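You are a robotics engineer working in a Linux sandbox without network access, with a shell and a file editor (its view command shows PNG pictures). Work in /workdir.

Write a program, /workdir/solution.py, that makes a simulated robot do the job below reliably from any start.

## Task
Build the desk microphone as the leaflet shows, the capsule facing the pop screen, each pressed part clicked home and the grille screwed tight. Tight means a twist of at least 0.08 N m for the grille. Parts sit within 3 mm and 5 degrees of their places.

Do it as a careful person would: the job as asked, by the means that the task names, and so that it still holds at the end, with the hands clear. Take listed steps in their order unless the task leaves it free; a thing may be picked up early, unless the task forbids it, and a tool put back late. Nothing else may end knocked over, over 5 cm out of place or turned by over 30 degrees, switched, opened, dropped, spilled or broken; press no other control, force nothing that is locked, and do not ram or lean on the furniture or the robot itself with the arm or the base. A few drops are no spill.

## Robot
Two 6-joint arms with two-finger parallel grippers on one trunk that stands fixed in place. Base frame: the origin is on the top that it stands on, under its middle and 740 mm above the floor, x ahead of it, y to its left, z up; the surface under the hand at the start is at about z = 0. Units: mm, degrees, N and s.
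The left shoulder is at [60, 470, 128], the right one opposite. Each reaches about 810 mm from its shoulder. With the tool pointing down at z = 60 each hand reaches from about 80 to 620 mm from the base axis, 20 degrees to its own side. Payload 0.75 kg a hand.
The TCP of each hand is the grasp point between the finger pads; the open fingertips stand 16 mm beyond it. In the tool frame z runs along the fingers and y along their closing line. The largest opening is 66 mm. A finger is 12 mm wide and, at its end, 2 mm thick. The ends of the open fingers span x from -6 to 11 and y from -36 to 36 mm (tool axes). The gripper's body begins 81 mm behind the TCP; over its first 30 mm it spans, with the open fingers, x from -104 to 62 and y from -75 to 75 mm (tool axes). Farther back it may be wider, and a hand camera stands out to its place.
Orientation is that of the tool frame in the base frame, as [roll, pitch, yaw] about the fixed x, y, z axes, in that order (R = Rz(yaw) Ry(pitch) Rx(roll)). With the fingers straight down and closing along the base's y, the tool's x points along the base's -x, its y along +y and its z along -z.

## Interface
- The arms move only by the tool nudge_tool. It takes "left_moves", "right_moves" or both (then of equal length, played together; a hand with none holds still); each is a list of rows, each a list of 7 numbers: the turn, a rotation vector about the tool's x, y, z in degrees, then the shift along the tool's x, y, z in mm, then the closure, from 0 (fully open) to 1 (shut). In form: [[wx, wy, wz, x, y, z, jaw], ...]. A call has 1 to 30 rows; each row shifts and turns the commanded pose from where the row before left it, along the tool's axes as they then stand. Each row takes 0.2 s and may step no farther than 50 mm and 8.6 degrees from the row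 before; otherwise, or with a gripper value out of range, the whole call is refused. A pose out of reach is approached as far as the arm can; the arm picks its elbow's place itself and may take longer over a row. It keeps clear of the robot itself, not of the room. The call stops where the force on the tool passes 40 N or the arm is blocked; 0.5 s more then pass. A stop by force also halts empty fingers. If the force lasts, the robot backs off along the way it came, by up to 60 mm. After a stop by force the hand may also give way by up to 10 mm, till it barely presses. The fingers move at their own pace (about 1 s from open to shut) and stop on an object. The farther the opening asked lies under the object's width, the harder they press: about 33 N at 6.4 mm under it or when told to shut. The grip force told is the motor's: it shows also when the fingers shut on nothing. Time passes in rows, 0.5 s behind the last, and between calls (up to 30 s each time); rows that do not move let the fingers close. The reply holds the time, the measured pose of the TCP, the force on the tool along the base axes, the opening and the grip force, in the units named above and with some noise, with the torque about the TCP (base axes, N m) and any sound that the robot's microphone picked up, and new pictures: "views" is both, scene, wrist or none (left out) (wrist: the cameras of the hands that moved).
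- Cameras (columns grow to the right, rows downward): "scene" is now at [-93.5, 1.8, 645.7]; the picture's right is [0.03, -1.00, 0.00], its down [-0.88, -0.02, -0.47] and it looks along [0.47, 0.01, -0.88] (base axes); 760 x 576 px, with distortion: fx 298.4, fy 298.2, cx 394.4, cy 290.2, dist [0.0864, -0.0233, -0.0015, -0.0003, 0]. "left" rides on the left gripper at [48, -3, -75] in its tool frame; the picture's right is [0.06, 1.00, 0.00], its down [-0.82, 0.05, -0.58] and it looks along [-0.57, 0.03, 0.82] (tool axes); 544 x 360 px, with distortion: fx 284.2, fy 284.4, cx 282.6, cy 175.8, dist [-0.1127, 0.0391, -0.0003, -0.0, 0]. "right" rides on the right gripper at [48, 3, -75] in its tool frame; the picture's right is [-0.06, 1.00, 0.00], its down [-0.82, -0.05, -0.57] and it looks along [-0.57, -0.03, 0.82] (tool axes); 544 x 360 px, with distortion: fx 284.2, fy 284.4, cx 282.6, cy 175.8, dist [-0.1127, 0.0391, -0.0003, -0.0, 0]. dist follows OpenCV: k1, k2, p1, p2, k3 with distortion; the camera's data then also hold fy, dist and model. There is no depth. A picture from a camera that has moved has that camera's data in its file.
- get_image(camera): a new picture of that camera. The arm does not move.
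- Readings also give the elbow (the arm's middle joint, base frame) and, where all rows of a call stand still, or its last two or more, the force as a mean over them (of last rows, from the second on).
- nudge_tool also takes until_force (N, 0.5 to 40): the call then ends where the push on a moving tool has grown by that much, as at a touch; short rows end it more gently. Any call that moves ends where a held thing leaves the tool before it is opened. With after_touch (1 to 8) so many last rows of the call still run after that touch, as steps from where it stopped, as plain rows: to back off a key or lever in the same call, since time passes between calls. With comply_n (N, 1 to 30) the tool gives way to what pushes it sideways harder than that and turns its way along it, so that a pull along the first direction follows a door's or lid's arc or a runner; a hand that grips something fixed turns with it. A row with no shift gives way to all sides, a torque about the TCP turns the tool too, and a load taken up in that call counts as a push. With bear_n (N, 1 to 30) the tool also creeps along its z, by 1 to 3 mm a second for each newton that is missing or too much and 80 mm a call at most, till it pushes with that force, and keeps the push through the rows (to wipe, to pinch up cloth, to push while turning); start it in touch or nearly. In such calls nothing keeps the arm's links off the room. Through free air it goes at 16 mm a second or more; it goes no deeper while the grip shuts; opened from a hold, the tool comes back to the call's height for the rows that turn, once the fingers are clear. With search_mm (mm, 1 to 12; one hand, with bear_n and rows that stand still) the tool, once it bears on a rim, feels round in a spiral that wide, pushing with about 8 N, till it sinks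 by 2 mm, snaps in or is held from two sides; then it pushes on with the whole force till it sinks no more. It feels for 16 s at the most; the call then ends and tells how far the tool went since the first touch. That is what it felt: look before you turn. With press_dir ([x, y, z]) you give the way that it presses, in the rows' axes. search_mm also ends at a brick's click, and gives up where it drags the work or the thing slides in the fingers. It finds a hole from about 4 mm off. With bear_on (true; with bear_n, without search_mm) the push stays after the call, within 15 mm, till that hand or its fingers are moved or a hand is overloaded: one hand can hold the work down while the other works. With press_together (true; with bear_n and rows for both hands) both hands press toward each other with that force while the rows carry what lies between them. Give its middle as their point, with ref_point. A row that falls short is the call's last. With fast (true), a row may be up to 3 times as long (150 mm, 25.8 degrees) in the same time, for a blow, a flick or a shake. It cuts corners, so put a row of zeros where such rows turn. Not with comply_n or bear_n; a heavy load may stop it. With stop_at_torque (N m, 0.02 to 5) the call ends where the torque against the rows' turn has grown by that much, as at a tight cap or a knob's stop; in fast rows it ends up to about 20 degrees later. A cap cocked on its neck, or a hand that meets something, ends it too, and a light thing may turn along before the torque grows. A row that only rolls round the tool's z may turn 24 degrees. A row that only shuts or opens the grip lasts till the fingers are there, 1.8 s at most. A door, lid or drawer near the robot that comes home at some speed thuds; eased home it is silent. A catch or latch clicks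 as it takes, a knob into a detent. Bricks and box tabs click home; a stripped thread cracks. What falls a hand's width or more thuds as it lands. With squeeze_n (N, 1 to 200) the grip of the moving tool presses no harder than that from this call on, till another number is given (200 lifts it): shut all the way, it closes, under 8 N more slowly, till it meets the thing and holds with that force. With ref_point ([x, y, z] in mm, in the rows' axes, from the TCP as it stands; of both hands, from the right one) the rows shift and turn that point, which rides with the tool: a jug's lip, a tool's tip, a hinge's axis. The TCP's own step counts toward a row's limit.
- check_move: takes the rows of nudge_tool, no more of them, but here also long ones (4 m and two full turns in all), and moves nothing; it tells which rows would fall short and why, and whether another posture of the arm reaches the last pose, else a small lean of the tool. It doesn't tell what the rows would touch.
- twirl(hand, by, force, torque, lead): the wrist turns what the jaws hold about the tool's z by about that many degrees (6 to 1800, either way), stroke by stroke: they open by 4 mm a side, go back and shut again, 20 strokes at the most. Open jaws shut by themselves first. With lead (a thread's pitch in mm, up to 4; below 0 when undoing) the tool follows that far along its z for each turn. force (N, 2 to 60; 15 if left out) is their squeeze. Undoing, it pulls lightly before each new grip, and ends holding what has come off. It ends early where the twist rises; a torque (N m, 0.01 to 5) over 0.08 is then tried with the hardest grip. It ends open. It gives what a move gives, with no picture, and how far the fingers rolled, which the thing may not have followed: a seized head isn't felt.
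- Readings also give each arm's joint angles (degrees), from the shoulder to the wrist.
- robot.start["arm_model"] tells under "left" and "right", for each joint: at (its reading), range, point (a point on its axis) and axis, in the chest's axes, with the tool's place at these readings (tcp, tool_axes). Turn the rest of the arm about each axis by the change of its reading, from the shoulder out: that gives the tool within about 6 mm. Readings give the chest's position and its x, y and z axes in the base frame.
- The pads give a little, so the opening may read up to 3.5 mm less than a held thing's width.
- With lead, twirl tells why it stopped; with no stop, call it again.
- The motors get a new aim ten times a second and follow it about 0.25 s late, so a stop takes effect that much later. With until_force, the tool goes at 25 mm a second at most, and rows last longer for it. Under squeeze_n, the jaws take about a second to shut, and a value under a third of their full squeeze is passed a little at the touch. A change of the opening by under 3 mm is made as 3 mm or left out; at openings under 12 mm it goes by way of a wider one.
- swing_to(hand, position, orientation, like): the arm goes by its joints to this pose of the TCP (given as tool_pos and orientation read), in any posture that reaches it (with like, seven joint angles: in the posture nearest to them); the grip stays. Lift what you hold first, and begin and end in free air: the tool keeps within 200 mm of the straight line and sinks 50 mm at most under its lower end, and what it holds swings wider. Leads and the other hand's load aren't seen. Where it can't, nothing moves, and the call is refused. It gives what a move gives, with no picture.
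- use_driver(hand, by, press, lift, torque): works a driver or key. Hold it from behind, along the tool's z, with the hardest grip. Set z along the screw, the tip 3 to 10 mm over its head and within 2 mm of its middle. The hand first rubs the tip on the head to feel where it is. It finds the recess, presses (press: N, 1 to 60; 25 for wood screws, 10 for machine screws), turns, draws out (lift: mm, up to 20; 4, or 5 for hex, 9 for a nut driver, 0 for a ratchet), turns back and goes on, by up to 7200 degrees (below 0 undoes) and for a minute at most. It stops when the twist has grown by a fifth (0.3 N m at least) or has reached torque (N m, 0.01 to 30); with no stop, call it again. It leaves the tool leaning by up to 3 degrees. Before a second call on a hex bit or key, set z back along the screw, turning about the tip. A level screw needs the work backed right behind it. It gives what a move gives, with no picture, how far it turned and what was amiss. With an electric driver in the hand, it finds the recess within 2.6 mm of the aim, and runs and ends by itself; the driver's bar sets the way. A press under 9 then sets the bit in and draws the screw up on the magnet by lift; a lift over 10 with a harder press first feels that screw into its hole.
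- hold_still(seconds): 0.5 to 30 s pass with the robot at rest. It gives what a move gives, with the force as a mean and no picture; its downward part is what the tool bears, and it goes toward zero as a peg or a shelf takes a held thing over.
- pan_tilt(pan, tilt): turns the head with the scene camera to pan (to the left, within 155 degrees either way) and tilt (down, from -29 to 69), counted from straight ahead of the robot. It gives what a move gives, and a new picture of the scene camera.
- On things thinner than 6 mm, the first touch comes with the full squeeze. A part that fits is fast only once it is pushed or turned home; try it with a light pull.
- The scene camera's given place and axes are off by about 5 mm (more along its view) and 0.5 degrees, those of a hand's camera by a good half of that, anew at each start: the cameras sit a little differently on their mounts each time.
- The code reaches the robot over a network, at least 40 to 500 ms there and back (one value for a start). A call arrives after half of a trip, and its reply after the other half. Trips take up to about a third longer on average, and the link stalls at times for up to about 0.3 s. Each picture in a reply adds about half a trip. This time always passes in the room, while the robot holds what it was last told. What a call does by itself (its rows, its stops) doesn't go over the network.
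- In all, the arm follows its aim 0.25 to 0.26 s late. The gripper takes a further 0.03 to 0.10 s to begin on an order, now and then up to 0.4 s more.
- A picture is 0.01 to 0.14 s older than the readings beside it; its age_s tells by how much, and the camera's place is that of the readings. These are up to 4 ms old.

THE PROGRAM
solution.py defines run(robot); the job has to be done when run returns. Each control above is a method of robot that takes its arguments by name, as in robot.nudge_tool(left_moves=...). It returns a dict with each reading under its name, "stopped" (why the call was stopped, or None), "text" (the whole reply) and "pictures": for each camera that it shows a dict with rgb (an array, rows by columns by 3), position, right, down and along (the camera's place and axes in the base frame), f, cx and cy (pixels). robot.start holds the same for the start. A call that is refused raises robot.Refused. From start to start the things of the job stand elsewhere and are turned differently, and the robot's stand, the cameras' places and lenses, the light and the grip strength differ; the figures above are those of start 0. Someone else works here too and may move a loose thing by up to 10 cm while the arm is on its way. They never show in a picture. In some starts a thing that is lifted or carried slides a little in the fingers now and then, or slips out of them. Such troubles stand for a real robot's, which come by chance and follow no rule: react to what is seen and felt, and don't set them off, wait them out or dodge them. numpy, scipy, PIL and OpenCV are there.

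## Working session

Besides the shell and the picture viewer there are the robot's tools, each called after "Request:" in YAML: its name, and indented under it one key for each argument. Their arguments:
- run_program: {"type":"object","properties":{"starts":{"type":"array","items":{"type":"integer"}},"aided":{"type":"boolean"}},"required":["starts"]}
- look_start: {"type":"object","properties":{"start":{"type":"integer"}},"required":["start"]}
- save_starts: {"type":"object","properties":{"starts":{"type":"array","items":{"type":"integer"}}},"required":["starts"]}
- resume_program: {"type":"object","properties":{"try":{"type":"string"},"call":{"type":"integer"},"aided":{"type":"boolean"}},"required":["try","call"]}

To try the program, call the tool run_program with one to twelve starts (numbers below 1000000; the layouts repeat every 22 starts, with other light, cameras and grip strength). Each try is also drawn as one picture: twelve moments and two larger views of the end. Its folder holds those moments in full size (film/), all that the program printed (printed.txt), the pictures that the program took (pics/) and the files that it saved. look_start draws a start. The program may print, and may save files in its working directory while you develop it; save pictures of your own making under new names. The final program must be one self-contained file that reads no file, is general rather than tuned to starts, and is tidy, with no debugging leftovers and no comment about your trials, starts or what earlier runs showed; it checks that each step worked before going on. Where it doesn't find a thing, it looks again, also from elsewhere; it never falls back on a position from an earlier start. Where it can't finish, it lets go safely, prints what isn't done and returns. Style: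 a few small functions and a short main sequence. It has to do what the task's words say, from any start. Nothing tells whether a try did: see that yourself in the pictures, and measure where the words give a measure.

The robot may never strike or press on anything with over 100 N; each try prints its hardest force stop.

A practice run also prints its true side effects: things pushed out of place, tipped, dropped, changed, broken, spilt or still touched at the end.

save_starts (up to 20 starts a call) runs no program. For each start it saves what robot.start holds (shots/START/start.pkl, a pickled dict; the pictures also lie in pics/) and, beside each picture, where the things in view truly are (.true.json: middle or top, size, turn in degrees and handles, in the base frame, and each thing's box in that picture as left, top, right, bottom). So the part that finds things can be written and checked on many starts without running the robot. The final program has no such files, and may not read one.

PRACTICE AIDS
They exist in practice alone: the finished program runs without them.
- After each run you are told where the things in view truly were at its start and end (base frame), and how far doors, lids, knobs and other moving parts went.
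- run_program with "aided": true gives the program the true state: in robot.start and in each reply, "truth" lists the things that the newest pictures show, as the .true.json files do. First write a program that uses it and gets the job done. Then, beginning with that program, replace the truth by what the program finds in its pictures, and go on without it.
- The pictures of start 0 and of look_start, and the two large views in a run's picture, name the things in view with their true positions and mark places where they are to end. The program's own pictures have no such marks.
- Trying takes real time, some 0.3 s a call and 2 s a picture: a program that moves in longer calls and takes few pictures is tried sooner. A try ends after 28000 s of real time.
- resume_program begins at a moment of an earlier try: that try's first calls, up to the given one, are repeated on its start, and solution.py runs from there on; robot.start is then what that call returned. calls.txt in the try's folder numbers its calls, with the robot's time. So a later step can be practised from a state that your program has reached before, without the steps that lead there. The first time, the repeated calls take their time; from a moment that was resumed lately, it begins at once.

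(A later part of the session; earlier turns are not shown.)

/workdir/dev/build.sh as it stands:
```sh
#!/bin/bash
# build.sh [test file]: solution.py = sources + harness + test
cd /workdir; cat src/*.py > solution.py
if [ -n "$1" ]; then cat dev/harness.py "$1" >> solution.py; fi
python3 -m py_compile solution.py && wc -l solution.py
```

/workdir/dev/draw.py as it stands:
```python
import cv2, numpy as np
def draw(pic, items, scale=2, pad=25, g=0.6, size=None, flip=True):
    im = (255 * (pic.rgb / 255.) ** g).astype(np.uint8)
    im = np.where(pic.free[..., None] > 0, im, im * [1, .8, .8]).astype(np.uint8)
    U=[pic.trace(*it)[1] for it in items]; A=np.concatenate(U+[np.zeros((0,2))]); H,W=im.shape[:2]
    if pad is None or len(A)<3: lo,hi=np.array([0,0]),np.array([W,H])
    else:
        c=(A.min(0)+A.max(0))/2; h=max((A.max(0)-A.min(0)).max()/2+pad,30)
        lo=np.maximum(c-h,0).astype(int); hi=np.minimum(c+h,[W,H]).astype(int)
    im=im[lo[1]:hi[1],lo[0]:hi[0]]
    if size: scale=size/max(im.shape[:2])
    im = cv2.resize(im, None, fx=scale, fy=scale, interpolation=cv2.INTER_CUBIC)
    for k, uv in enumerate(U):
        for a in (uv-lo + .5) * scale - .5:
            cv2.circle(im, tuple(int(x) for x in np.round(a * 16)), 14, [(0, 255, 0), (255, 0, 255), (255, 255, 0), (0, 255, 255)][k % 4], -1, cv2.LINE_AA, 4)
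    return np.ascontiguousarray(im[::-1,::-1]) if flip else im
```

```bash
cd /workdir; ls; wc -l src/*.py; cat src/60_arm.py src/70_bench.py
```

```text
__pycache__
dev
pics
runs
shots
solution.py
src
start0
tmp
   84 src/10_geometry.py
  129 src/20_shapes.py
  204 src/30_pictures.py
  206 src/40_parts.py
   57 src/50_belief.py
  233 src/60_arm.py
  231 src/70_bench.py
  292 src/75_finding.py
  133 src/80_plans.py
  201 src/85_steps.py
   83 src/90_main.py
 1853 total
# ---------------------------------------------------------------- an arm

UPPER_ARM, FOREARM, HAND = np.array([59.6, 0, 300]), 300, 199.8
LOWEST, HIGHEST = np.array([-165, -98, 22, -168, 12, -168]), np.array([165, 66, 172, 168, 121, 168])
PARKED = np.array([0, -14, 90, 0, 104, 0.0])
PLAY = np.array([0.16, 0.9, 0.35, 0.08, 0.25, 0.2])  # how far friction keeps a moving joint behind its command
STIFFNESS = np.array([300, 300, 300, 60, 120, 60])  # N m per radian
LIGHT, HARD = 12, 31  # N: the push that slides a part on, and the one that clicks it home
MOUNTS = {'left': [-28.07, -26.48, 83.6, 48, -3, -75], 'right': [-26.9, -28.55, 90.16, 48, 3, -75]}
FINGER_BALLS = np.array([[1.5, 1, 15, 1], [7.5, 1, 15, 1], [4, 2.5, 9, 4], [3, 4.5, 0, 7], [2, 8, -16, 11],
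                         [13, 12, -33, 11], [-9, 12, -33, 11], [18, 15, -51, 12], [-15, 15, -51, 12], [0, 16, -66, 17]])
HAND_BALLS = np.array([[7, -64, -84, 17], [-8, -64, -84, 17], [7, 64, -84, 17], [-8, 64, -84, 17],
                       [0, -34, -92, 23], [0, 34, -92, 23], [0, 0, -102, 28], [46, -9, -90, 17], [46, 9, -90, 17],
                       [-45, 0, -114, 22], [-70, 0, -118, 25], [-90, -9, -111, 22], [-90, 9, -111, 22],
                       [0, 0, -135, 36], [0, 0, -170, 34], [0, 0, -200, 34]])


def drawn_in(joints):
    """The posture that faces the same way with the hand drawn in as when parked."""
    return PARKED + joints * [1, 0, 0, 0, 0, 1]


class Arm:
    """Moves one arm by its joints. Poses are true ones: the readings corrected by the calibration."""

    def __init__(self, robot, side, belief):
        self.robot, self.side, self.sign = robot, side, {'left': -1, 'right': 1}[side]
        self.shoulder = np.array([60, -470 * self.sign, 128.0])
        self.offsets = belief.unknown(np.zeros(6), [2, 2, 2.5, 4, 4, 4])
        self.flange = belief.unknown([0, 0, 0, -1, 0, -1], [0.3, 0.3, 0.3, 0.7, 0.5, 0.7])
        self.mount = twist(np.array(MOUNTS[side]))
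        self.jaw, self.slack = 0.0, np.zeros(6)  # slack: the command less the reading
        self.clicks = 0  # the fits that it heard snap home, less those that popped out again
        self.load, self.held, self.width = None, None, 0  # what it holds, its pose in the tool and its width
        self.read(robot.start)

    # kinematics

    def links(self, joints):
        """The frames of the forearm and of the tool."""
        q1, q2, q3, q4, q5, q6 = np.moveaxis(joints * [self.sign, 1, 1, self.sign, 1, self.sign], -1, 0)
        forearm = pose(self.shoulder) @ turn(Z, q1) @ turn(Y, q2) @ pose(UPPER_ARM) @ turn(Y, q3)
        return forearm, forearm @ shift(z=FOREARM) @ turn(Z, q4) @ turn(Y, q5) @ turn(Z, q6) @ shift(z=HAND)

    def angles(self, T):
        """The inverse of links, with the elbow up and the wrist bent down."""
        x, y, z = np.moveaxis(T[..., :3, 3] - HAND * T[..., :3, 2] - self.shoulder, -1, 0)
        upper, far, crank = np.linalg.norm(UPPER_ARM), np.sqrt(x * x + y * y + z * z), heading(UPPER_ARM[::-2])
        elbow = np.arccos(np.clip((far ** 2 - upper ** 2 - FOREARM ** 2) / (2 * upper * FOREARM), -1, 1))
        q1, q3 = heading((x, y)), np.degrees(elbow) + crank
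        q2 = heading((z, np.hypot(x, y))) - heading((upper + FOREARM * np.cos(elbow), FOREARM * np.sin(elbow))) - crank
        M = np.moveaxis(turn(Y, -q2 - q3) @ turn(Z, -q1) @ T, (-2, -1), (0, 1))
        q4, q5, q6 = heading(M[:, 2]), np.degrees(np.arccos(M[2, 2].clip(-1, 1))), heading((-M[2, 0], M[2, 1]))
        return np.stack([self.sign * q1, q2, q3, self.sign * q4, q5, self.sign * q6], -1)

    def tool(self, joints=None):
        joints = self.joints if joints is None else joints
        return self.links(joints + self.offsets.value)[1] @ twist(self.flange.value)

    def camera(self):
        return self.tool() @ self.mount

    def solve(self, T):
        return self.angles(T @ inv(twist(self.flange.value))) - self.offsets.value

    def strain(self, joints):
        """A cost that grows toward the joints' limits and is infinite beyond them."""
        room = np.minimum(joints - LOWEST, HIGHEST - joints)
        room[..., 2] = np.minimum(room[..., 2], room[..., 2] + self.offsets.value[2])
        cost = 3 * (np.maximum(1 - room / 20, 0) ** 2).sum(-1) + ((joints[..., [3, 5]] / [70, 200]) ** 2).sum(-1)
        wrist = apply(self.links(joints)[0], [FOREARM * Z])[..., 0, :] - self.shoulder
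        ahead = (wrist * turn(Z, self.sign * joints[..., 0])[..., :3, 0]).sum(-1)
        return np.where((room.min(-1) > 0) & (ahead > 70), cost, np.inf)

    def balls(self, joints, opening, load=np.zeros((0, 3))):
        """Centres and radii of balls that fill the arm and cover the points of its load."""
        fingers = FINGER_BALLS + [0, opening / 2, 0, 0]
        hand = np.vstack([fingers, fingers * [1, -1, 1, 1], HAND_BALLS, np.c_[load, np.zeros(len(load))]])
        forearm = apply(self.links(joints + self.offsets.value)[0], np.outer(np.arange(0, FOREARM, 43), Z))
        return np.concatenate([apply(self.tool(joints), hand[:, :3]), forearm], -2), np.r_[hand[:, 3], [35] * 7]

    def lever(self, point):
        """How a point that rides with the tool moves with each joint, in mm per degree."""
        here = apply(self.tool(), [point])
        return (apply(self.tool(self.joints + 0.01 * np.eye(6)), [point]) - here)[:, 0].T / 0.01

    # readings and moves

    def read(self, reply):
        axes = Rotation.from_euler('xyz', reply[self.side + '_orientation'], degrees=True).as_matrix()
        self.joints = self.angles(pose(reply[self.side + '_tool_pos'], axes))
        self.force = np.array(reply[self.side + '_contact_force'])
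        self.opening, self.reply = reply[self.side + '_opening'], reply
        self.clicks += reply.get('heard', '').count('snap') - reply.get('heard', '').count('pop')
        return reply

    def picture(self):
        self.command([self.joints + self.slack], views='wrist')
        picture = Picture(self.reply['pictures'][self.side])
        picture.camera = self.camera()
        picture.mask_fingers(inv(self.mount), self.opening)
        return picture

    def find_mount(self):
        """Places the camera by the edges of the fingers in its picture."""
        picture = Picture(self.robot.start['pictures'][self.side])
        edges = [Wire([(c[k], c[k + 1]) for c in finger_corners(self.opening) for k in (0, 2, 3)])]
        prior, covariance = inv(self.mount), np.diag(np.array([0.3, 0.3, 0.3, 4, 4, 4]) ** 2)
        fits = [picture.refine(edges, prior @ shift(*v), prior, covariance, (8, 5, 3, 2, 1.5))
                for v in itertools.product((-4, 0, 4), (-3, 0, 3), (-4, 0, 4))]
        self.mount = inv(max(fits, key=lambda f: f[0])[1])

    def rows(self, commands):
        poses = self.links(np.array(commands))[1]
        return [[*between(a, b).tolist(), self.jaw] for a, b in zip(poses, poses[1:])]

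    def barred(self, path):
        """The places on a path, from 0 to 1, where the robot says that it would fall short."""
        picks = np.linspace(len(path) - 1, 0, min(len(path), 30)).round().astype(int)[::-1]
        rows = self.rows([self.joints + self.slack, *path[picks]])
        text = self.robot.check_move(**{self.side + '_moves': rows})['text']
        short = re.search(r'fall short: row ([\d, ]+)', text)
        return [int(row) / len(picks) for row in short[1].split(',')] if short else []

    def command(self, commands, **options):
        """Plays joint commands; tells whether they ran to their end."""
        path = [self.joints + self.slack]
        for goal in commands:
            path.extend(self.pace(path[-1], goal, 45))
        for k in range(0, len(path) - 1, 30):
            batch = path[k:k + 31]
            self.read(self.robot.nudge_tool(**{self.side + '_moves': self.rows(batch)}, **options))
            stopped = self.reply['stopped'] or 'out of reach' in self.reply['text']
            self.slack = np.zeros(6) if stopped else batch[-1] - self.joints
            if self.load and ('left the tool' in str(stopped) or self.opening < 0.6 * self.width):
                part, self.load = self.load, None
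                part.astray = True
                raise Trouble(f'the {part.name} slipped out of the fingers')
            if stopped:
                return False
        return True

    def follow(self, path):
        """Goes through free air along a path of joint angles, leading each joint by its play."""
        steps = np.diff([self.joints, *path], axis=0)
        leads, lead = [], self.slack.clip(-PLAY, PLAY)
        for step in steps:
            lead = np.where(abs(step) > 0.03, PLAY * np.sign(step), lead)
            leads.append(lead)
        before = self.joints
        if not self.command([self.joints + leads[0], *(np.array(path) + leads)]):
            raise Trouble(f'the {self.side} arm was stopped: {self.reply["stopped"] or "out of reach"}')
        ran = (abs(self.joints - before) > 0.3) & (abs(steps[-1]) > 0.1)
        self.slack = np.where(ran, lead, self.slack.clip(-PLAY, PLAY))

    def pace(self, a, b, step=36):
        """The joint angles on the way from a to b, a row apart."""
        tools = self.links(np.linspace(a, b, 9))[1]
        turned, shifted = 8 * np.max([np.linalg.norm(between(A, B).reshape(2, 3), axis=1)
                                      for A, B in zip(tools, tools[1:])], 0)
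        return np.linspace(a, b, int(max(5.5 * turned, shifted) / step) + 2)[1:]

    def line(self, target, step=12):
        """Moves the tool in a straight line."""
        start = self.tool()
        way = between(start, target)
        count = int(max(np.linalg.norm(way[:3]) / 4, np.linalg.norm(way[3:]) / step)) + 1
        path = self.solve(np.array([start @ twist(way * (k + 1) / count) for k in range(count)]))
        if abs(path - path.clip(LOWEST, HIGHEST)).max() > 5 or abs(np.diff([self.joints, *path], axis=0)).max() > 25:
            raise Trouble(f'the {self.side} arm does not reach far enough')
        self.follow(path)

    def settle(self, target, point=PAD, tolerance=0.6, away=Z):
        """Brings a point that rides with the tool to where the target pose has it.

        The joints stick, so every try backs away and comes in by the same stroke, aimed anew by the last miss.
        It ends where it touches something.
        """
        goal = self.solve(target)
        back = self.solve(pose(10 * away) @ target) - goal
        play = PLAY * np.where(back > -0.01, 1, -1)
        aim = goal - play
        for gain in (1, 0.6, 0.6, 0.5, 0.5, 0.5, 0.5, 0):
            stroke = [aim + share * back for share in (1, 0.5, 0.15, 0, 0)]
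            if not self.command([self.joints + play, *[aim + back + 2.4 * play] * 2, *stroke]):
                raise Trouble(f'the {self.side} arm was stopped')
            miss = (apply(target, [point]) - apply(self.tool(), [point]))[0]
            miss -= 0.6 * (miss @ away) * away
            askew = angle_between(self.tool(), target)
            if max(np.linalg.norm(miss), askew / 1.5) < tolerance or np.linalg.norm(self.force) > LIGHT:
                return
            aim = aim + gain * (goal - self.joints)

    def press(self, point, depth, firm=-np.inf, wiggle=0):
        """Lowers a point that rides with the tool by depth, or a little beyond.

        It ends at a click or at a light resistance, after turning by wiggle either way.
        Within firm of the depth it pushes hard.
        """
        def height():
            return apply(self.tool(), [point])[0, 2]

        start, top, clicks = self.links(self.joints + self.slack)[1], height(), self.clicks
        sunk, push, step, turns = 0, 0, 2.5, [-2 * wiggle, wiggle] if wiggle else []
        for _ in range(50):
            limit = HARD if depth - sunk < firm else LIGHT
            spent = push > 1.6 * limit or self.force[2] > (limit if push > 4 else HARD)
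            if self.clicks > clicks or sunk > depth + 3.5 or (spent and not (turns and limit == LIGHT)):
                break
            if spent:
                start = start @ pose(point) @ twist([*turns.pop() * start[2, :3], 0, 0, 0]) @ pose(-point)
                push -= 4
            spring = np.degrees(np.degrees(self.lever(point)[2]) / 1000 * -push / STIFFNESS)
            if not self.command([self.angles(shift(z=-sunk - step) @ start) + spring]):
                break
            gained = top - height() - sunk
            sunk += gained
            push = push + 4 if gained < 0.35 * step else max(push - 2.5 * max(gained - step, 0), 0)
            step = np.clip(min(1.5 * gained, (depth - sunk) / 2), 2, 7)

    def relax(self):
        """Takes the spring out of the joints, bit by bit as long as they still push."""
        for _ in range(8):
            if self.force[2] > 5:
                self.command([self.joints + self.slack * max(1 - 0.8 / (abs(self.slack).max() + 1e-6), 0)])
        self.slack = self.slack.clip(-PLAY, PLAY)
        self.command([self.joints])

    def grip(self, opening, **options):
        self.jaw = float(np.clip(1 - opening / WIDEST, 0, 1))
        self.read(self.robot.nudge_tool(**{self.side + '_moves': [[0] * 6 + [self.jaw]]}, **options))


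# ---------------------------------------------------------------- the bench

POLE = [Solid(116, 0, 14), Solid(92, 0, 82), Solid(44, 0, 700, shift(12) @ turn(Y, -15))]
BASE = [Solid(210, 0, 80), Solid(140, 80, 160)]
WALL = [Solid((3000, 300), 0, 900, shift(y=270))]  # what may stand behind the leaflet
RAISES = np.array([[0, a, b, 0, -a - b, 0] for a in (0, -5, -12, -22, -36, -50) for b in (0, -10, -25, -45, 15, 35)])
LIFTS = np.array([shift(z=up) for up in (0, 40, 100, 200)])
RETREATS = np.array([shift(z=-back) for back in (0, 40, 100)])
STEPS = np.array(list(itertools.product(*[(-2, 0, 2)] * 3, *[(-4, 0, 4)] * 2, [0])))


def ways_out(arm, joints, gaps, climbs):
    """Postures near the given one: raised, drawn back, and in so many small steps toward wider gaps."""
    tools = LIFTS[:, None] @ arm.tool(joints) @ RETREATS
    postures = [*joints + RAISES[1:], *arm.solve(tools.reshape(-1, 4, 4)[1:])]
    for _ in range(climbs):
        options = joints + STEPS
        joints = options[(gaps(options) - 3 * arm.strain(options).clip(0, 99)).argmax()]
        postures.append(joints)
    return np.clip(postures, LOWEST + 1, HIGHEST - 1)


class Bench:
    """The two arms and all that stands between them."""

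    def __init__(self, robot):
        self.robot, self.belief = robot, Belief()
        self.arms = [Arm(robot, side, self.belief) for side in ('left', 'right')]
        self.foot, self.rack, self.leaflet, self.parts = make_foot(), make_rack(), make_leaflet(), make_parts()
        self.loose = [self.foot, self.leaflet, self.rack, *sorted(self.parts, key=Thing.plainness)]
        self.standing = []  # the things whose places are known
        for thing in self.loose:
            thing.spot = self.belief.unknown(np.zeros(6), np.zeros(6))

    def put(self, thing, rest, spot, sigma):
        """Notes that a thing stands at a spot: x, y, yaw and, unless it lies flat on the table, lift and lean."""
        thing.rest = rest
        thing.spot.reset([*spot, 0, 0, 0][:6], [*sigma, 0, 0, 0][:6])
        if thing not in self.standing:
            self.standing.append(thing)

    def place(self, thing, T, rest, sigma):
        """Notes that a thing was found at T, resting in that way."""
        spot = T @ inv(rest)
        free_turn = len(thing.turns) > 2 and abs(rest[2, 2]) > 0.9
        self.put(thing, rest, [*spot[:2, 3], heading(spot[:, 0]), spot[2, 3]], [sigma, sigma, 0 if free_turn else 4])

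    def lose(self, part):
        """Notes that a part is not where it was thought to be, and may lie any way up."""
        part.astray = True
        if part in self.standing:
            self.standing.remove(part)

    def rule_out(self, part):
        """Notes that a part only seemed to be where it was found."""
        if part in self.standing:
            part.not_at += (part.middle(),)
            self.standing.remove(part)

    def leave(self, thing, T):
        """Notes that a thing was let go at T."""
        middle = thing.middle(T)
        self.put(thing, shift(*-middle) @ T, [*middle[:2], 0, middle[2]], [1.5, 1.5, 1.5, 1.5, 2, 2])

    def join(self, part):
        """Notes that a part is now one with the foot; where it has a slot, the next part has to be turned like it."""
        if part.slot:
            askew = between(self.foot.pose() @ self.seat(part, part.pose()), part.pose())[2].clip(-3, 3)
            for each in self.parts[self.parts.index(part):][:2]:
                each.seat = each.seat @ turn(Z, askew)
        for arm in self.arms:
            arm.clicks *= not part.clicks
        self.loose.remove(part)
        self.standing.remove(part)
        self.foot.fitted += tuple(moved(part.shape, part.seat))

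    def clicked(self):
        """Whether one more fit is home than when the last part that clicks was joined."""
        return sum(arm.clicks for arm in self.arms) > 0

    def seat(self, part, T):
        """Of the poses in which a part may sit on the foot, the nearest to T."""
        seats = part.seat @ turn(Z, part.turns)
        return seats[angle_between(self.foot.pose() @ seats, T).argmin()]

    def seated(self, part):
        """Whether a part stands on its seat, or so little above it as it does before it is made fast."""
        if part not in self.standing:
            return False
        miss = between(self.foot.pose() @ self.seat(part, part.pose()), part.pose())
        return np.linalg.norm(miss[:2]) < 6 and np.linalg.norm(miss[3:5]) < 4 and abs(miss[5]) < part.play + 1

    def holder(self):
        return next((arm for arm in self.arms if arm.load), None)

    def other(self, arm):
        return self.arms[arm is self.arms[0]]

    def fixed(self):
        return POLE + [solid for arm in self.arms for solid in moved(BASE, shift(*arm.shoulder[:2]))]

    def solids(self, skip=()):
        return [solid for thing in self.standing if thing not in skip for solid in thing.placed()]

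    # keeping clear

    def clearance(self, arm, joints, opening, load=np.zeros((0, 3)), skip=(), support=None, tips=0):
        """The smallest gap between the arm and the things, for each of the postures.

        The fingers count as that much farther from the table and from the support as tips says.
        """
        centres, radii = arm.balls(joints, opening, load)
        gap = centres[..., 2]
        for solid in support.placed() if support in self.standing else ():
            gap = np.minimum(gap, solid.distance(centres))
        gap = gap + tips * (radii < 12)
        wall = moved(WALL, self.leaflet.pose()) if self.leaflet in self.standing else []
        for solid in self.fixed() + wall + self.solids([*skip, support]):
            gap = np.minimum(gap, solid.distance(centres))
        return (gap - radii).min(-1)

    def apart(self, arm, joints, opening, load=np.zeros((0, 3))):
        """The smallest gap between the arm in these postures and the other one as it stands."""
        other = self.other(arm)
        (a, ra), (b, rb) = arm.balls(joints, opening, load), other.balls(other.joints, other.opening)
        return (np.linalg.norm(a[..., None, :] - b, axis=-1) - ra[:, None] - rb).min((-1, -2))

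    def route(self, arm, goal, margin=25, climbs=0):
        """A path of joint angles to the goal that keeps clear, by way of raised or drawn back postures where needed."""
        load = apply(arm.held, arm.load.points()) if arm.load else np.zeros((0, 3))
        ends = np.array([arm.joints, goal])

        def gaps(path):
            return np.minimum(self.clearance(arm, path, arm.opening, load), self.apart(arm, path, arm.opening, load))

        def clear(path):
            away = np.linalg.norm(arm.tool(path)[:, None, :3, 3] - arm.tool(ends)[:, :3, 3], axis=-1)
            return gaps(path) >= np.minimum((tight + 0.15 * away).min(1), margin)

        tight = np.minimum(gaps(ends) - 1.5, margin)
        vias = np.vstack([PARKED, *(ways_out(arm, end, gaps, climbs) for end in ends)])
        nodes = np.vstack([ends, vias[np.isfinite(arm.strain(vias)) & clear(vias)]])
        lengths, known, refusals = np.linalg.norm(nodes - nodes[:, None], axis=-1) + 5, set(), 0
        while refusals < 15:
            total, onward = dijkstra(lengths, indices=1, return_predecessors=True)
            if np.isinf(total[0]):
                break
            legs = [(0, onward[0])]
            while legs[-1][1] != 1:
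                legs.append((legs[-1][1], onward[legs[-1][1]]))
            for a, b in sorted(set(legs) - known, key=min):
                if not clear(np.linspace(nodes[a], nodes[b], int(abs(nodes[a] - nodes[b]).max() / 1.5) + 2)).all():
                    break
                known.add((a, b))
            else:
                paths = [arm.pace(nodes[a], nodes[b]) for a, b in legs]
                path = np.vstack(paths)
                barred = arm.barred(path)
                if not barred:
                    return path
                a, b = legs[np.searchsorted(np.cumsum([len(part) for part in paths]), barred[0] * len(path) - 0.5)]
                refusals += 1
            lengths[a, b] = lengths[b, a] = np.inf
        if margin > 8:
            return self.route(arm, goal, margin / 2 if climbs else margin, 20)
        raise Trouble(f'the {arm.side} arm finds no clear way')

    def park(self, arm):
        if abs(arm.joints - PARKED)[:3].max() > 15:
            arm.follow(self.route(arm, PARKED))

    def go(self, arm, target, margin=25):
        self.park(self.other(arm))
        arm.follow(self.route(arm, arm.solve(target), margin))

    # looking

    def look(self, arm, thing, picture=None, needed=SEEN):
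        """Fits a standing thing in the hand's picture and learns from it; tells whether it is there.

        A poor fit is tried again with more doubt about the arm, and the doubt stays if that fits far better.
        """
        picture, unknowns = picture or arm.picture(), [arm.offsets, arm.flange, thing.spot]
        cover = moved(self.solids([thing]), inv(arm.camera()))
        cover += moved(arm.load.shape, inv(arm.mount) @ arm.held) if arm.load else []

        def model():
            return inv(arm.camera()) @ thing.pose()

        def fit(doubt):
            arm.offsets.loosen([doubt] * 6)
            prior, _, covariance = self.belief.predict(model, unknowns)
            return *thing.fit(picture, prior, covariance, cover), prior, self.belief.covariance.copy()

        best = fit(0.03)
        if best[0] < GOOD:
            thing.spot.loosen([1.5, 1.5, 1, 0, 0, 0])
            second = fit(0.5)
            best = second if second[0] > max(best[0] + 0.14, GOOD) else best
        quality, seen, covariance, prior, self.belief.covariance = best
        if quality < needed:
            return False
        if thing.slot:  # a turn about its own axis says nothing about the arm
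            thing.rest = thing.rest @ turn(Z, between(prior, seen)[2])
        self.belief.learn(model, unknowns, seen, covariance)
        return True

    def review(self, arm, part, picture=None):
        """Looks at the foot and at a part on it; tells whether both are there and the part hides what it should."""
        picture, foot = picture or arm.picture(), self.foot
        if not (self.look(arm, foot, picture) and self.look(arm, part, picture)):
            return False
        view = inv(arm.camera())
        return picture.shows_through(foot.solids(), view @ foot.pose(), moved(part.placed(), view)) < 0.36

    def viewpoints(self, arm, point, distance, thing, margin):
        """Clear tool poses, with their costs, that show the point past the fingertips: easy and new ones first."""
        sight = turn(Y, -16)[:3, 2] * distance + arm.mount[:3, 3]
        poses = np.array([pose(point) @ turn(Z, a) @ turn(Y, 106 + slope) @ pose(-sight)
                          for a in ANY_TURN for slope in (53, 68, 83)])
        joints = arm.solve(poses)
        cost = arm.strain(joints) + abs(joints - arm.joints).max(-1) / 60
        cost += np.where(self.clearance(arm, joints, arm.opening) < margin, np.inf, 0)
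        for T in thing.views if thing else ():
            cost += 4 * np.maximum(1 - angle_between(T, poses) / 80, 0)
        sights = np.linspace((poses @ arm.mount)[:, :3, 3], point, 25)
        for solid in self.fixed() + self.solids([thing]):
            cost += 3 * (solid.distance(sights).min(0) < 12)
        return [(cost[k], poses[k]) for k in np.argsort(cost) if np.isfinite(cost[k])]
```

```bash
cd /workdir; cat src/85_steps.py src/90_main.py
```

```text
# ---------------------------------------------------------------- handling parts

ASIDES = [far * turn(Z, way)[:2, 0] for far, step in ((0, 180), (1.2, 90), (2.5, 45)) for way in range(0, 360, step)]


def check_hold(bench, arm, picture, sigma=(0.3, 0.7, 0.3, 0.5, 0.2, 0.5)):
    """Fits the held part in the hand's picture, as it was and as if it had slid in the fingers a little or far."""
    prior, cover = inv(arm.mount) @ arm.held, moved(bench.solids(), inv(arm.camera()))
    pad = inv(arm.held) @ shift(*PAD)
    A = np.column_stack([untwist(pad @ twist(v) @ inv(pad)) for v in np.eye(6)])
    best, little, far = 0.15, (1, 5, 2, 3, 0.4, 3), (6, 20, 5, 7, 0.5, 7)
    for spread, along in ((sigma, 0), (little, 0), (far, 0), (far, -14), (far, 14)):
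        if spread is far and best > 0.55:
            return
        quality, seen, _ = arm.load.fit(picture, prior @ shift(z=along), A * np.square(spread) @ A.T, cover)
        turned, slid = np.linalg.norm(between(prior @ pad, seen @ pad).reshape(2, 3), axis=1)
        before, after = (picture.trace(arm.load.shape, T, cover)[3].sum() + 5 for T in (prior, seen))
        merit = quality * np.sqrt(min(after / before, 1)) - min(0.015 * (turned + slid), 0.17)
        if merit > best + 0.03:
            best, arm.held = merit, arm.mount @ seen


def let_go(bench, arm):
    """Opens the hand, backs off and notes where the part was left."""
    arm.relax()
    if arm.load:
        bench.leave(arm.load, arm.tool() @ arm.held)
    arm.load = None
    arm.grip(arm.opening + SPARE)
    arm.line(arm.tool() @ shift(z=-BACK_OFF))
    arm.grip(WIDEST)


def lift(bench, arm):
    """Lifts what the hand has just taken; where the rack comes along, it puts both down again."""
    rack, before = bench.rack, arm.camera()
    arm.line(shift(z=25) @ arm.tool())
    if arm.load.berth is not None and rack in bench.standing:
        picture, cover = arm.picture(), moved(arm.load.shape, inv(arm.mount) @ arm.held)
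        stayed, came = (rack.fit(picture, inv(camera) @ rack.pose(), np.diag([4, 9, 16, 25, 25, 1]), cover)[0]
                        for camera in (arm.camera(), before))
        if came > max(2 * stayed, 0.4):
            arm.press(PAD, 25)
            let_go(bench, arm)
            raise Trouble('the rack came along')


def pick(bench, part, way):
    """Looks at a part from just behind the grasp, takes it and lifts it."""
    arm, grasp = way.arm, inv(part.pose()) @ way.start
    bench.go(arm, way.start @ shift(z=-BACK_OFF))
    part.spot.loosen([3, 3, 0, 0, 0, 0])
    if not bench.look(arm, part):
        raise Trouble(f'the {part.name} is not where it was')
    tool = part.pose() @ grasp
    arm.jaw = 1 - way.grasp.opening / WIDEST
    arm.line(tool @ shift(z=-18))
    arm.settle(tool, tolerance=0.9, away=-tool[:3, 2])
    arm.relax()
    arm.grip(0, squeeze_n=part.squeeze)
    if not max(way.grasp.width - 5, 2) < arm.opening < way.grasp.width + 2.5:
        arm.grip(max(way.grasp.opening - SPARE, arm.opening))
        let_go(bench, arm)
        part.astray = True
        raise Trouble(f'the fingers missed the {part.name}')
    arm.load, arm.held, arm.width = part, inv(arm.tool()) @ part.pose(), arm.opening
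    arm.held = shift(y=-(arm.held @ grasp @ shift(*PAD))[1, 3]) @ arm.held
    bench.standing.remove(part)
    part.astray, part.not_at, part.views = False, (), ()
    check_hold(bench, arm, arm.picture(), (1, 0.7, 2.5, 1, 0.5, 0.7))
    lift(bench, arm)


def set_down(bench, part, way):
    """Lays the held part on the table."""
    arm = way.arm
    places = way.goal @ inv(way.grasp.pose) @ turn(Z, part.turns)
    T = places[angle_between(places @ inv(arm.held), way.goal).argmin()]
    bench.go(arm, shift(z=25) @ T @ inv(arm.held))
    check_hold(bench, arm, arm.picture())
    arm.settle(shift(z=4) @ T @ inv(arm.held), arm.held[:3, 3], 1.5)
    arm.press(arm.held[:3, 3], 4)
    let_go(bench, arm)
    if way.tip not in part.tips:
        return bench.lose(part)
    rest, part.laid, part.score = part.resting(way.tip), (way.tip,), 0
    yaw = heading(T[:3, 2]) if 30 < way.tip < 150 else heading(T[:3, 1]) - 90
    bench.put(part, rest, [*(T[:2, 3] - (turn(Z, yaw) @ rest)[:2, 3]), yaw], [2, 2, 3])


def fit_on(bench, part, way):
    """Brings the held part over its seat, lowers it and presses it home; where it catches, it aims again."""
    arm, hover = way.arm, part.depth + part.above + HOVER
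    seat = bench.seat(part, way.goal @ arm.held)

    def target(height):
        return shift(z=height) @ bench.foot.pose() @ seat @ inv(arm.held)

    def height():
        return (arm.tool() @ arm.held - bench.foot.pose() @ seat)[2, 3]

    def take_aim():
        picture = arm.picture()
        check_hold(bench, arm, picture)
        return bench.look(arm, bench.foot, picture)

    bench.go(arm, target(hover))
    for _ in range(4):
        before = arm.held
        if not take_aim():
            bench.foot.spot.loosen([5, 5, 3, 0, 0, 0])
            raise Trouble('the foot is not where it was')
        if abs(between(before, arm.held)).max() < 4:
            break
        arm.line(target(hover))
    arm.line(target(hover - 9))
    caught = part.depth
    for aside in ASIDES:
        joints = arm.solve(target(0))
        if arm.strain(joints) == np.inf or bench.clearance(arm, joints, arm.opening, support=bench.foot, tips=20) < 1:
            break
        arm.line(target(caught + 6), 8)
        take_aim()
        arm.settle(shift(*aside) @ target(caught + 3), arm.held[:3, 3], 0.5)
        arm.press(arm.held[:3, 3], height(), part.play if part.clicks else -np.inf, part.wiggle)
        arm.relax()
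        bench.foot.spot.loosen([0.3, 0.3, 0.2, 0, 0, 0])
        take_aim()
        if (part.clicks and bench.clicked()) or -3 < height() < part.play:
            let_go(bench, arm)
            part.home = part.clicks and bench.clicked()
            if not (bench.review(arm, part) and bench.seated(part) or part.home):
                bench.lose(part)
            return
        caught = height() if 0 < height() < part.depth - 6 else part.depth
    arm.line(target(hover))
    way = plan(bench, part, handicap=30)
    if way.tip is not None:
        set_down(bench, part, way)
        part.astray = True
    raise Trouble(f'the {part.name} does not go onto its seat')


def reach_over(bench, part, grasps):
    """Brings a hand to a seated part in one of the grasps, a look away from it; gives the arm and the tool's pose."""
    tops = holds(bench, part, bench.foot.pose() @ part.seat @ shift(z=part.play / 2), grasps, bench.foot, 0)
    way = first_permitted(bench, carries(tops, tops))
    if way is None:
        raise Trouble(f'no hand reaches the top of the {part.name}')
    grasp = inv(bench.foot.pose()) @ way.start
    bench.go(way.arm, way.start @ shift(z=-BACK_OFF))
    if not (bench.review(way.arm, part) and bench.seated(part)):
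        bench.lose(part)
        raise Trouble(f'the {part.name} is not where it was')
    return way.arm, bench.foot.pose() @ grasp


def push_home(bench, part):
    """Presses a seated part down with the shut fingertips until it clicks."""
    top = shift(z=part.points()[:, 2].max() + 3)
    arm, tool = reach_over(bench, part, [Grasp(top @ turn(Y, 180 + t) @ shift(*-END), 0, abs(t) / 5) for t in UPRIGHT])
    arm.grip(0)
    arm.line(tool @ shift(z=-12))
    arm.settle(tool, END)
    arm.press(END, 3 + part.play / 2, np.inf)
    arm.relax()
    arm.line(shift(z=20) @ arm.tool())
    arm.grip(WIDEST)
    part.home = bench.clicked()
    if not part.home:
        raise Trouble(f'the {part.name} does not click')


def screw_down(bench, part):
    """Turns the seated grille from above until a further try at the full twist gains nothing.

    The hand sags while it turns, so it is set anew for every quarter turn.
    """
    arm, tool = reach_over(bench, part, [Grasp(shift(z=48) @ turn(Y, 180), 50)])
    tool = tool @ twist(arm.flange.value)
    arm.line(tool @ shift(z=-18))
    for _ in range(30):
        arm.settle(tool, tolerance=1)
        arm.relax()
        reply = arm.read(bench.robot.twirl(hand=arm.side, by=90, force=25, torque=0.15, lead=1.0))
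        part.wound += reply['fingers rolled']
        stuck = bool(reply['stopped']) and reply['fingers rolled'] < 10
        arm.slack = np.zeros(6)
        arm.follow([arm.solve(tool @ shift(z=-BACK_OFF * stuck))])
        if stuck:
            break
    bench.foot.spot.loosen([4, 4, 5, 0, 0, 0])
    part.spot.loosen([2, 2, 0, 3, 1, 1])
    if not (bench.review(arm, part) and bench.seated(part)):
        bench.lose(part)
        raise Trouble(f'the {part.name} is not where it was')
    part.home = stuck and 'torque asked for' in reply['stopped'] and part.wound > 600
    if not part.home:
        raise Trouble(f'the {part.name} does not get tight')


# ---------------------------------------------------------------- the job

def calibrate(bench, arm):
    """Learns the errors of an arm's readings by looking at the foot from three sides."""
    foot, seen = bench.foot, 0
    while seen < 3:
        if len(foot.views) > 7 or not approach(bench, [arm], foot.middle(), 240 if seen else 300, foot, 45):
            raise Trouble(f'the {arm.side} hand does not see the foot')
        if bench.look(arm, foot, needed=0.36):
            seen += 1
        else:
            survey(bench)
    foot.views = ()


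def get_ready(bench):
    """Parks the arms, calibrates them and finds all the things."""
    for arm in bench.arms:
        arm.find_mount()
        arm.follow([arm.joints - [0, 12, 0, 0, 0, 0], drawn_in(arm.joints), PARKED])
    survey(bench)
    if bench.foot not in bench.standing:
        raise Trouble('the foot is nowhere to be seen')
    for arm in bench.arms:
        calibrate(bench, arm)
    bench.standing = [bench.foot]
    survey(bench)
    sweep(bench, bench.parts)


def advance(bench, part):
    """Takes a part one carry further; tells whether it is now fast on its seat."""
    locate(bench, part)
    if not (part.home or bench.seated(part)):
        way = plan(bench, part)
        if not way.arm.load:
            pick(bench, part, way)
        (fit_on if way.tip is None else set_down)(bench, part, way)
    if bench.seated(part) and not part.home:
        if part.clicks:
            push_home(bench, part)
        if part.screws:
            screw_down(bench, part)
        return True
    return part.home


def install(bench, part):
    """Fits one part to the microphone; after a trouble it looks afresh and goes on from there."""
    for _ in range(12):
        try:
            if advance(bench, part):
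                return bench.join(part)
        except (Trouble, bench.robot.Refused) as trouble:
            print(f'Trying again: {trouble}.')
            for arm in bench.arms:
                if arm.jaw and not arm.load:
                    arm.relax()
                    arm.grip(WIDEST)
    raise Trouble(f'the {part.name} could not be fitted')


def clear_hands(bench):
    """Lays down what a hand still holds and parks the arms."""
    arm = bench.holder()
    if arm:
        set_down(bench, arm.load, plan(bench, arm.load, handicap=np.inf))
    for arm in bench.arms:
        bench.park(arm)


def run(robot):
    bench = Bench(robot)
    try:
        get_ready(bench)
        for part in bench.parts:
            install(bench, part)
    except (Trouble, robot.Refused) as trouble:
        print(f'Stopped: {trouble}. Not fitted:', ', '.join(part.name for part in bench.parts if part in bench.loose))
    try:
        clear_hands(bench)
    except (Trouble, robot.Refused) as trouble:
        print(f'The hands are not clear: {trouble}.')
```

```bash
cd /workdir; dev/build.sh; wc -l solution.py; awk 'length>120' solution.py | wc -l; grep -n "print(\|open(\|truth\|import " solution.py; python -c "import solution"; python -m pyflakes solution.py 2>&1 | head; head -30 solution.py; cp solution.py tmp/final_044.py; cp -r src tmp/src_044; nproc; ps aux --sort=-%cpu | head -5
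```

```text
1853 solution.py
1853 solution.py
0
6:import functools
7:import itertools
8:import re
9:from dataclasses import dataclass
11:import cv2
12:import numpy as np
13:from scipy.sparse.csgraph import dijkstra
14:from scipy.spatial.transform import Rotation
1250:    def on_print(self, T):
1283:                      if self.has_room(T, 5) and not self.on_print(T)]
1825:            print(f'Trying again: {trouble}.')
1849:        print(f'Stopped: {trouble}. Not fitted:', ', '.join(part.name for part in bench.parts if part in bench.loose))
1853:        print(f'The hands are not clear: {trouble}.')
python3.13: No module named pyflakes
"""Builds the desk microphone from its leaflet.

Things are found by fitting their outlines to the pictures. Every fit also calibrates the arms,
whose readings are some degrees off. Lengths are in mm, angles in degrees, poses are 4 x 4 matrices.
"""
import functools
import itertools
import re
from dataclasses import dataclass

import cv2
import numpy as np
from scipy.sparse.csgraph import dijkstra
from scipy.spatial.transform import Rotation


class Trouble(Exception):
    """A step did not work; the text tells how."""


# ---------------------------------------------------------------- poses

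X, Y, Z = np.eye(3)


def unit(v):
    v = np.asarray(v, float)
    return v / np.maximum(np.linalg.norm(v, axis=-1, keepdims=True), 1e-9)


2
USER       PID %CPU %MEM    VSZ   RSS TTY      STAT START   TIME COMMAND
root      9524  0.7  0.0      0     0 ?        I    13:18   4:22 [kdamond.0]
root         1  0.5  0.3  67352 15112 ?        S<Ll 03:06   6:20 /process_api --firecracker-init --addr 0.0.0.0:2024 --max-ws-buffer-size 32768 --block-local-connections --log-vsock-port 5002 --control-vsock-port 5001 --listen-vsock-port 2024 --tcp-readiness-only --auth-required
root     14816  0.0  0.0      0     0 ?        I    22:44   0:00 [kworker/1:1-events]
```

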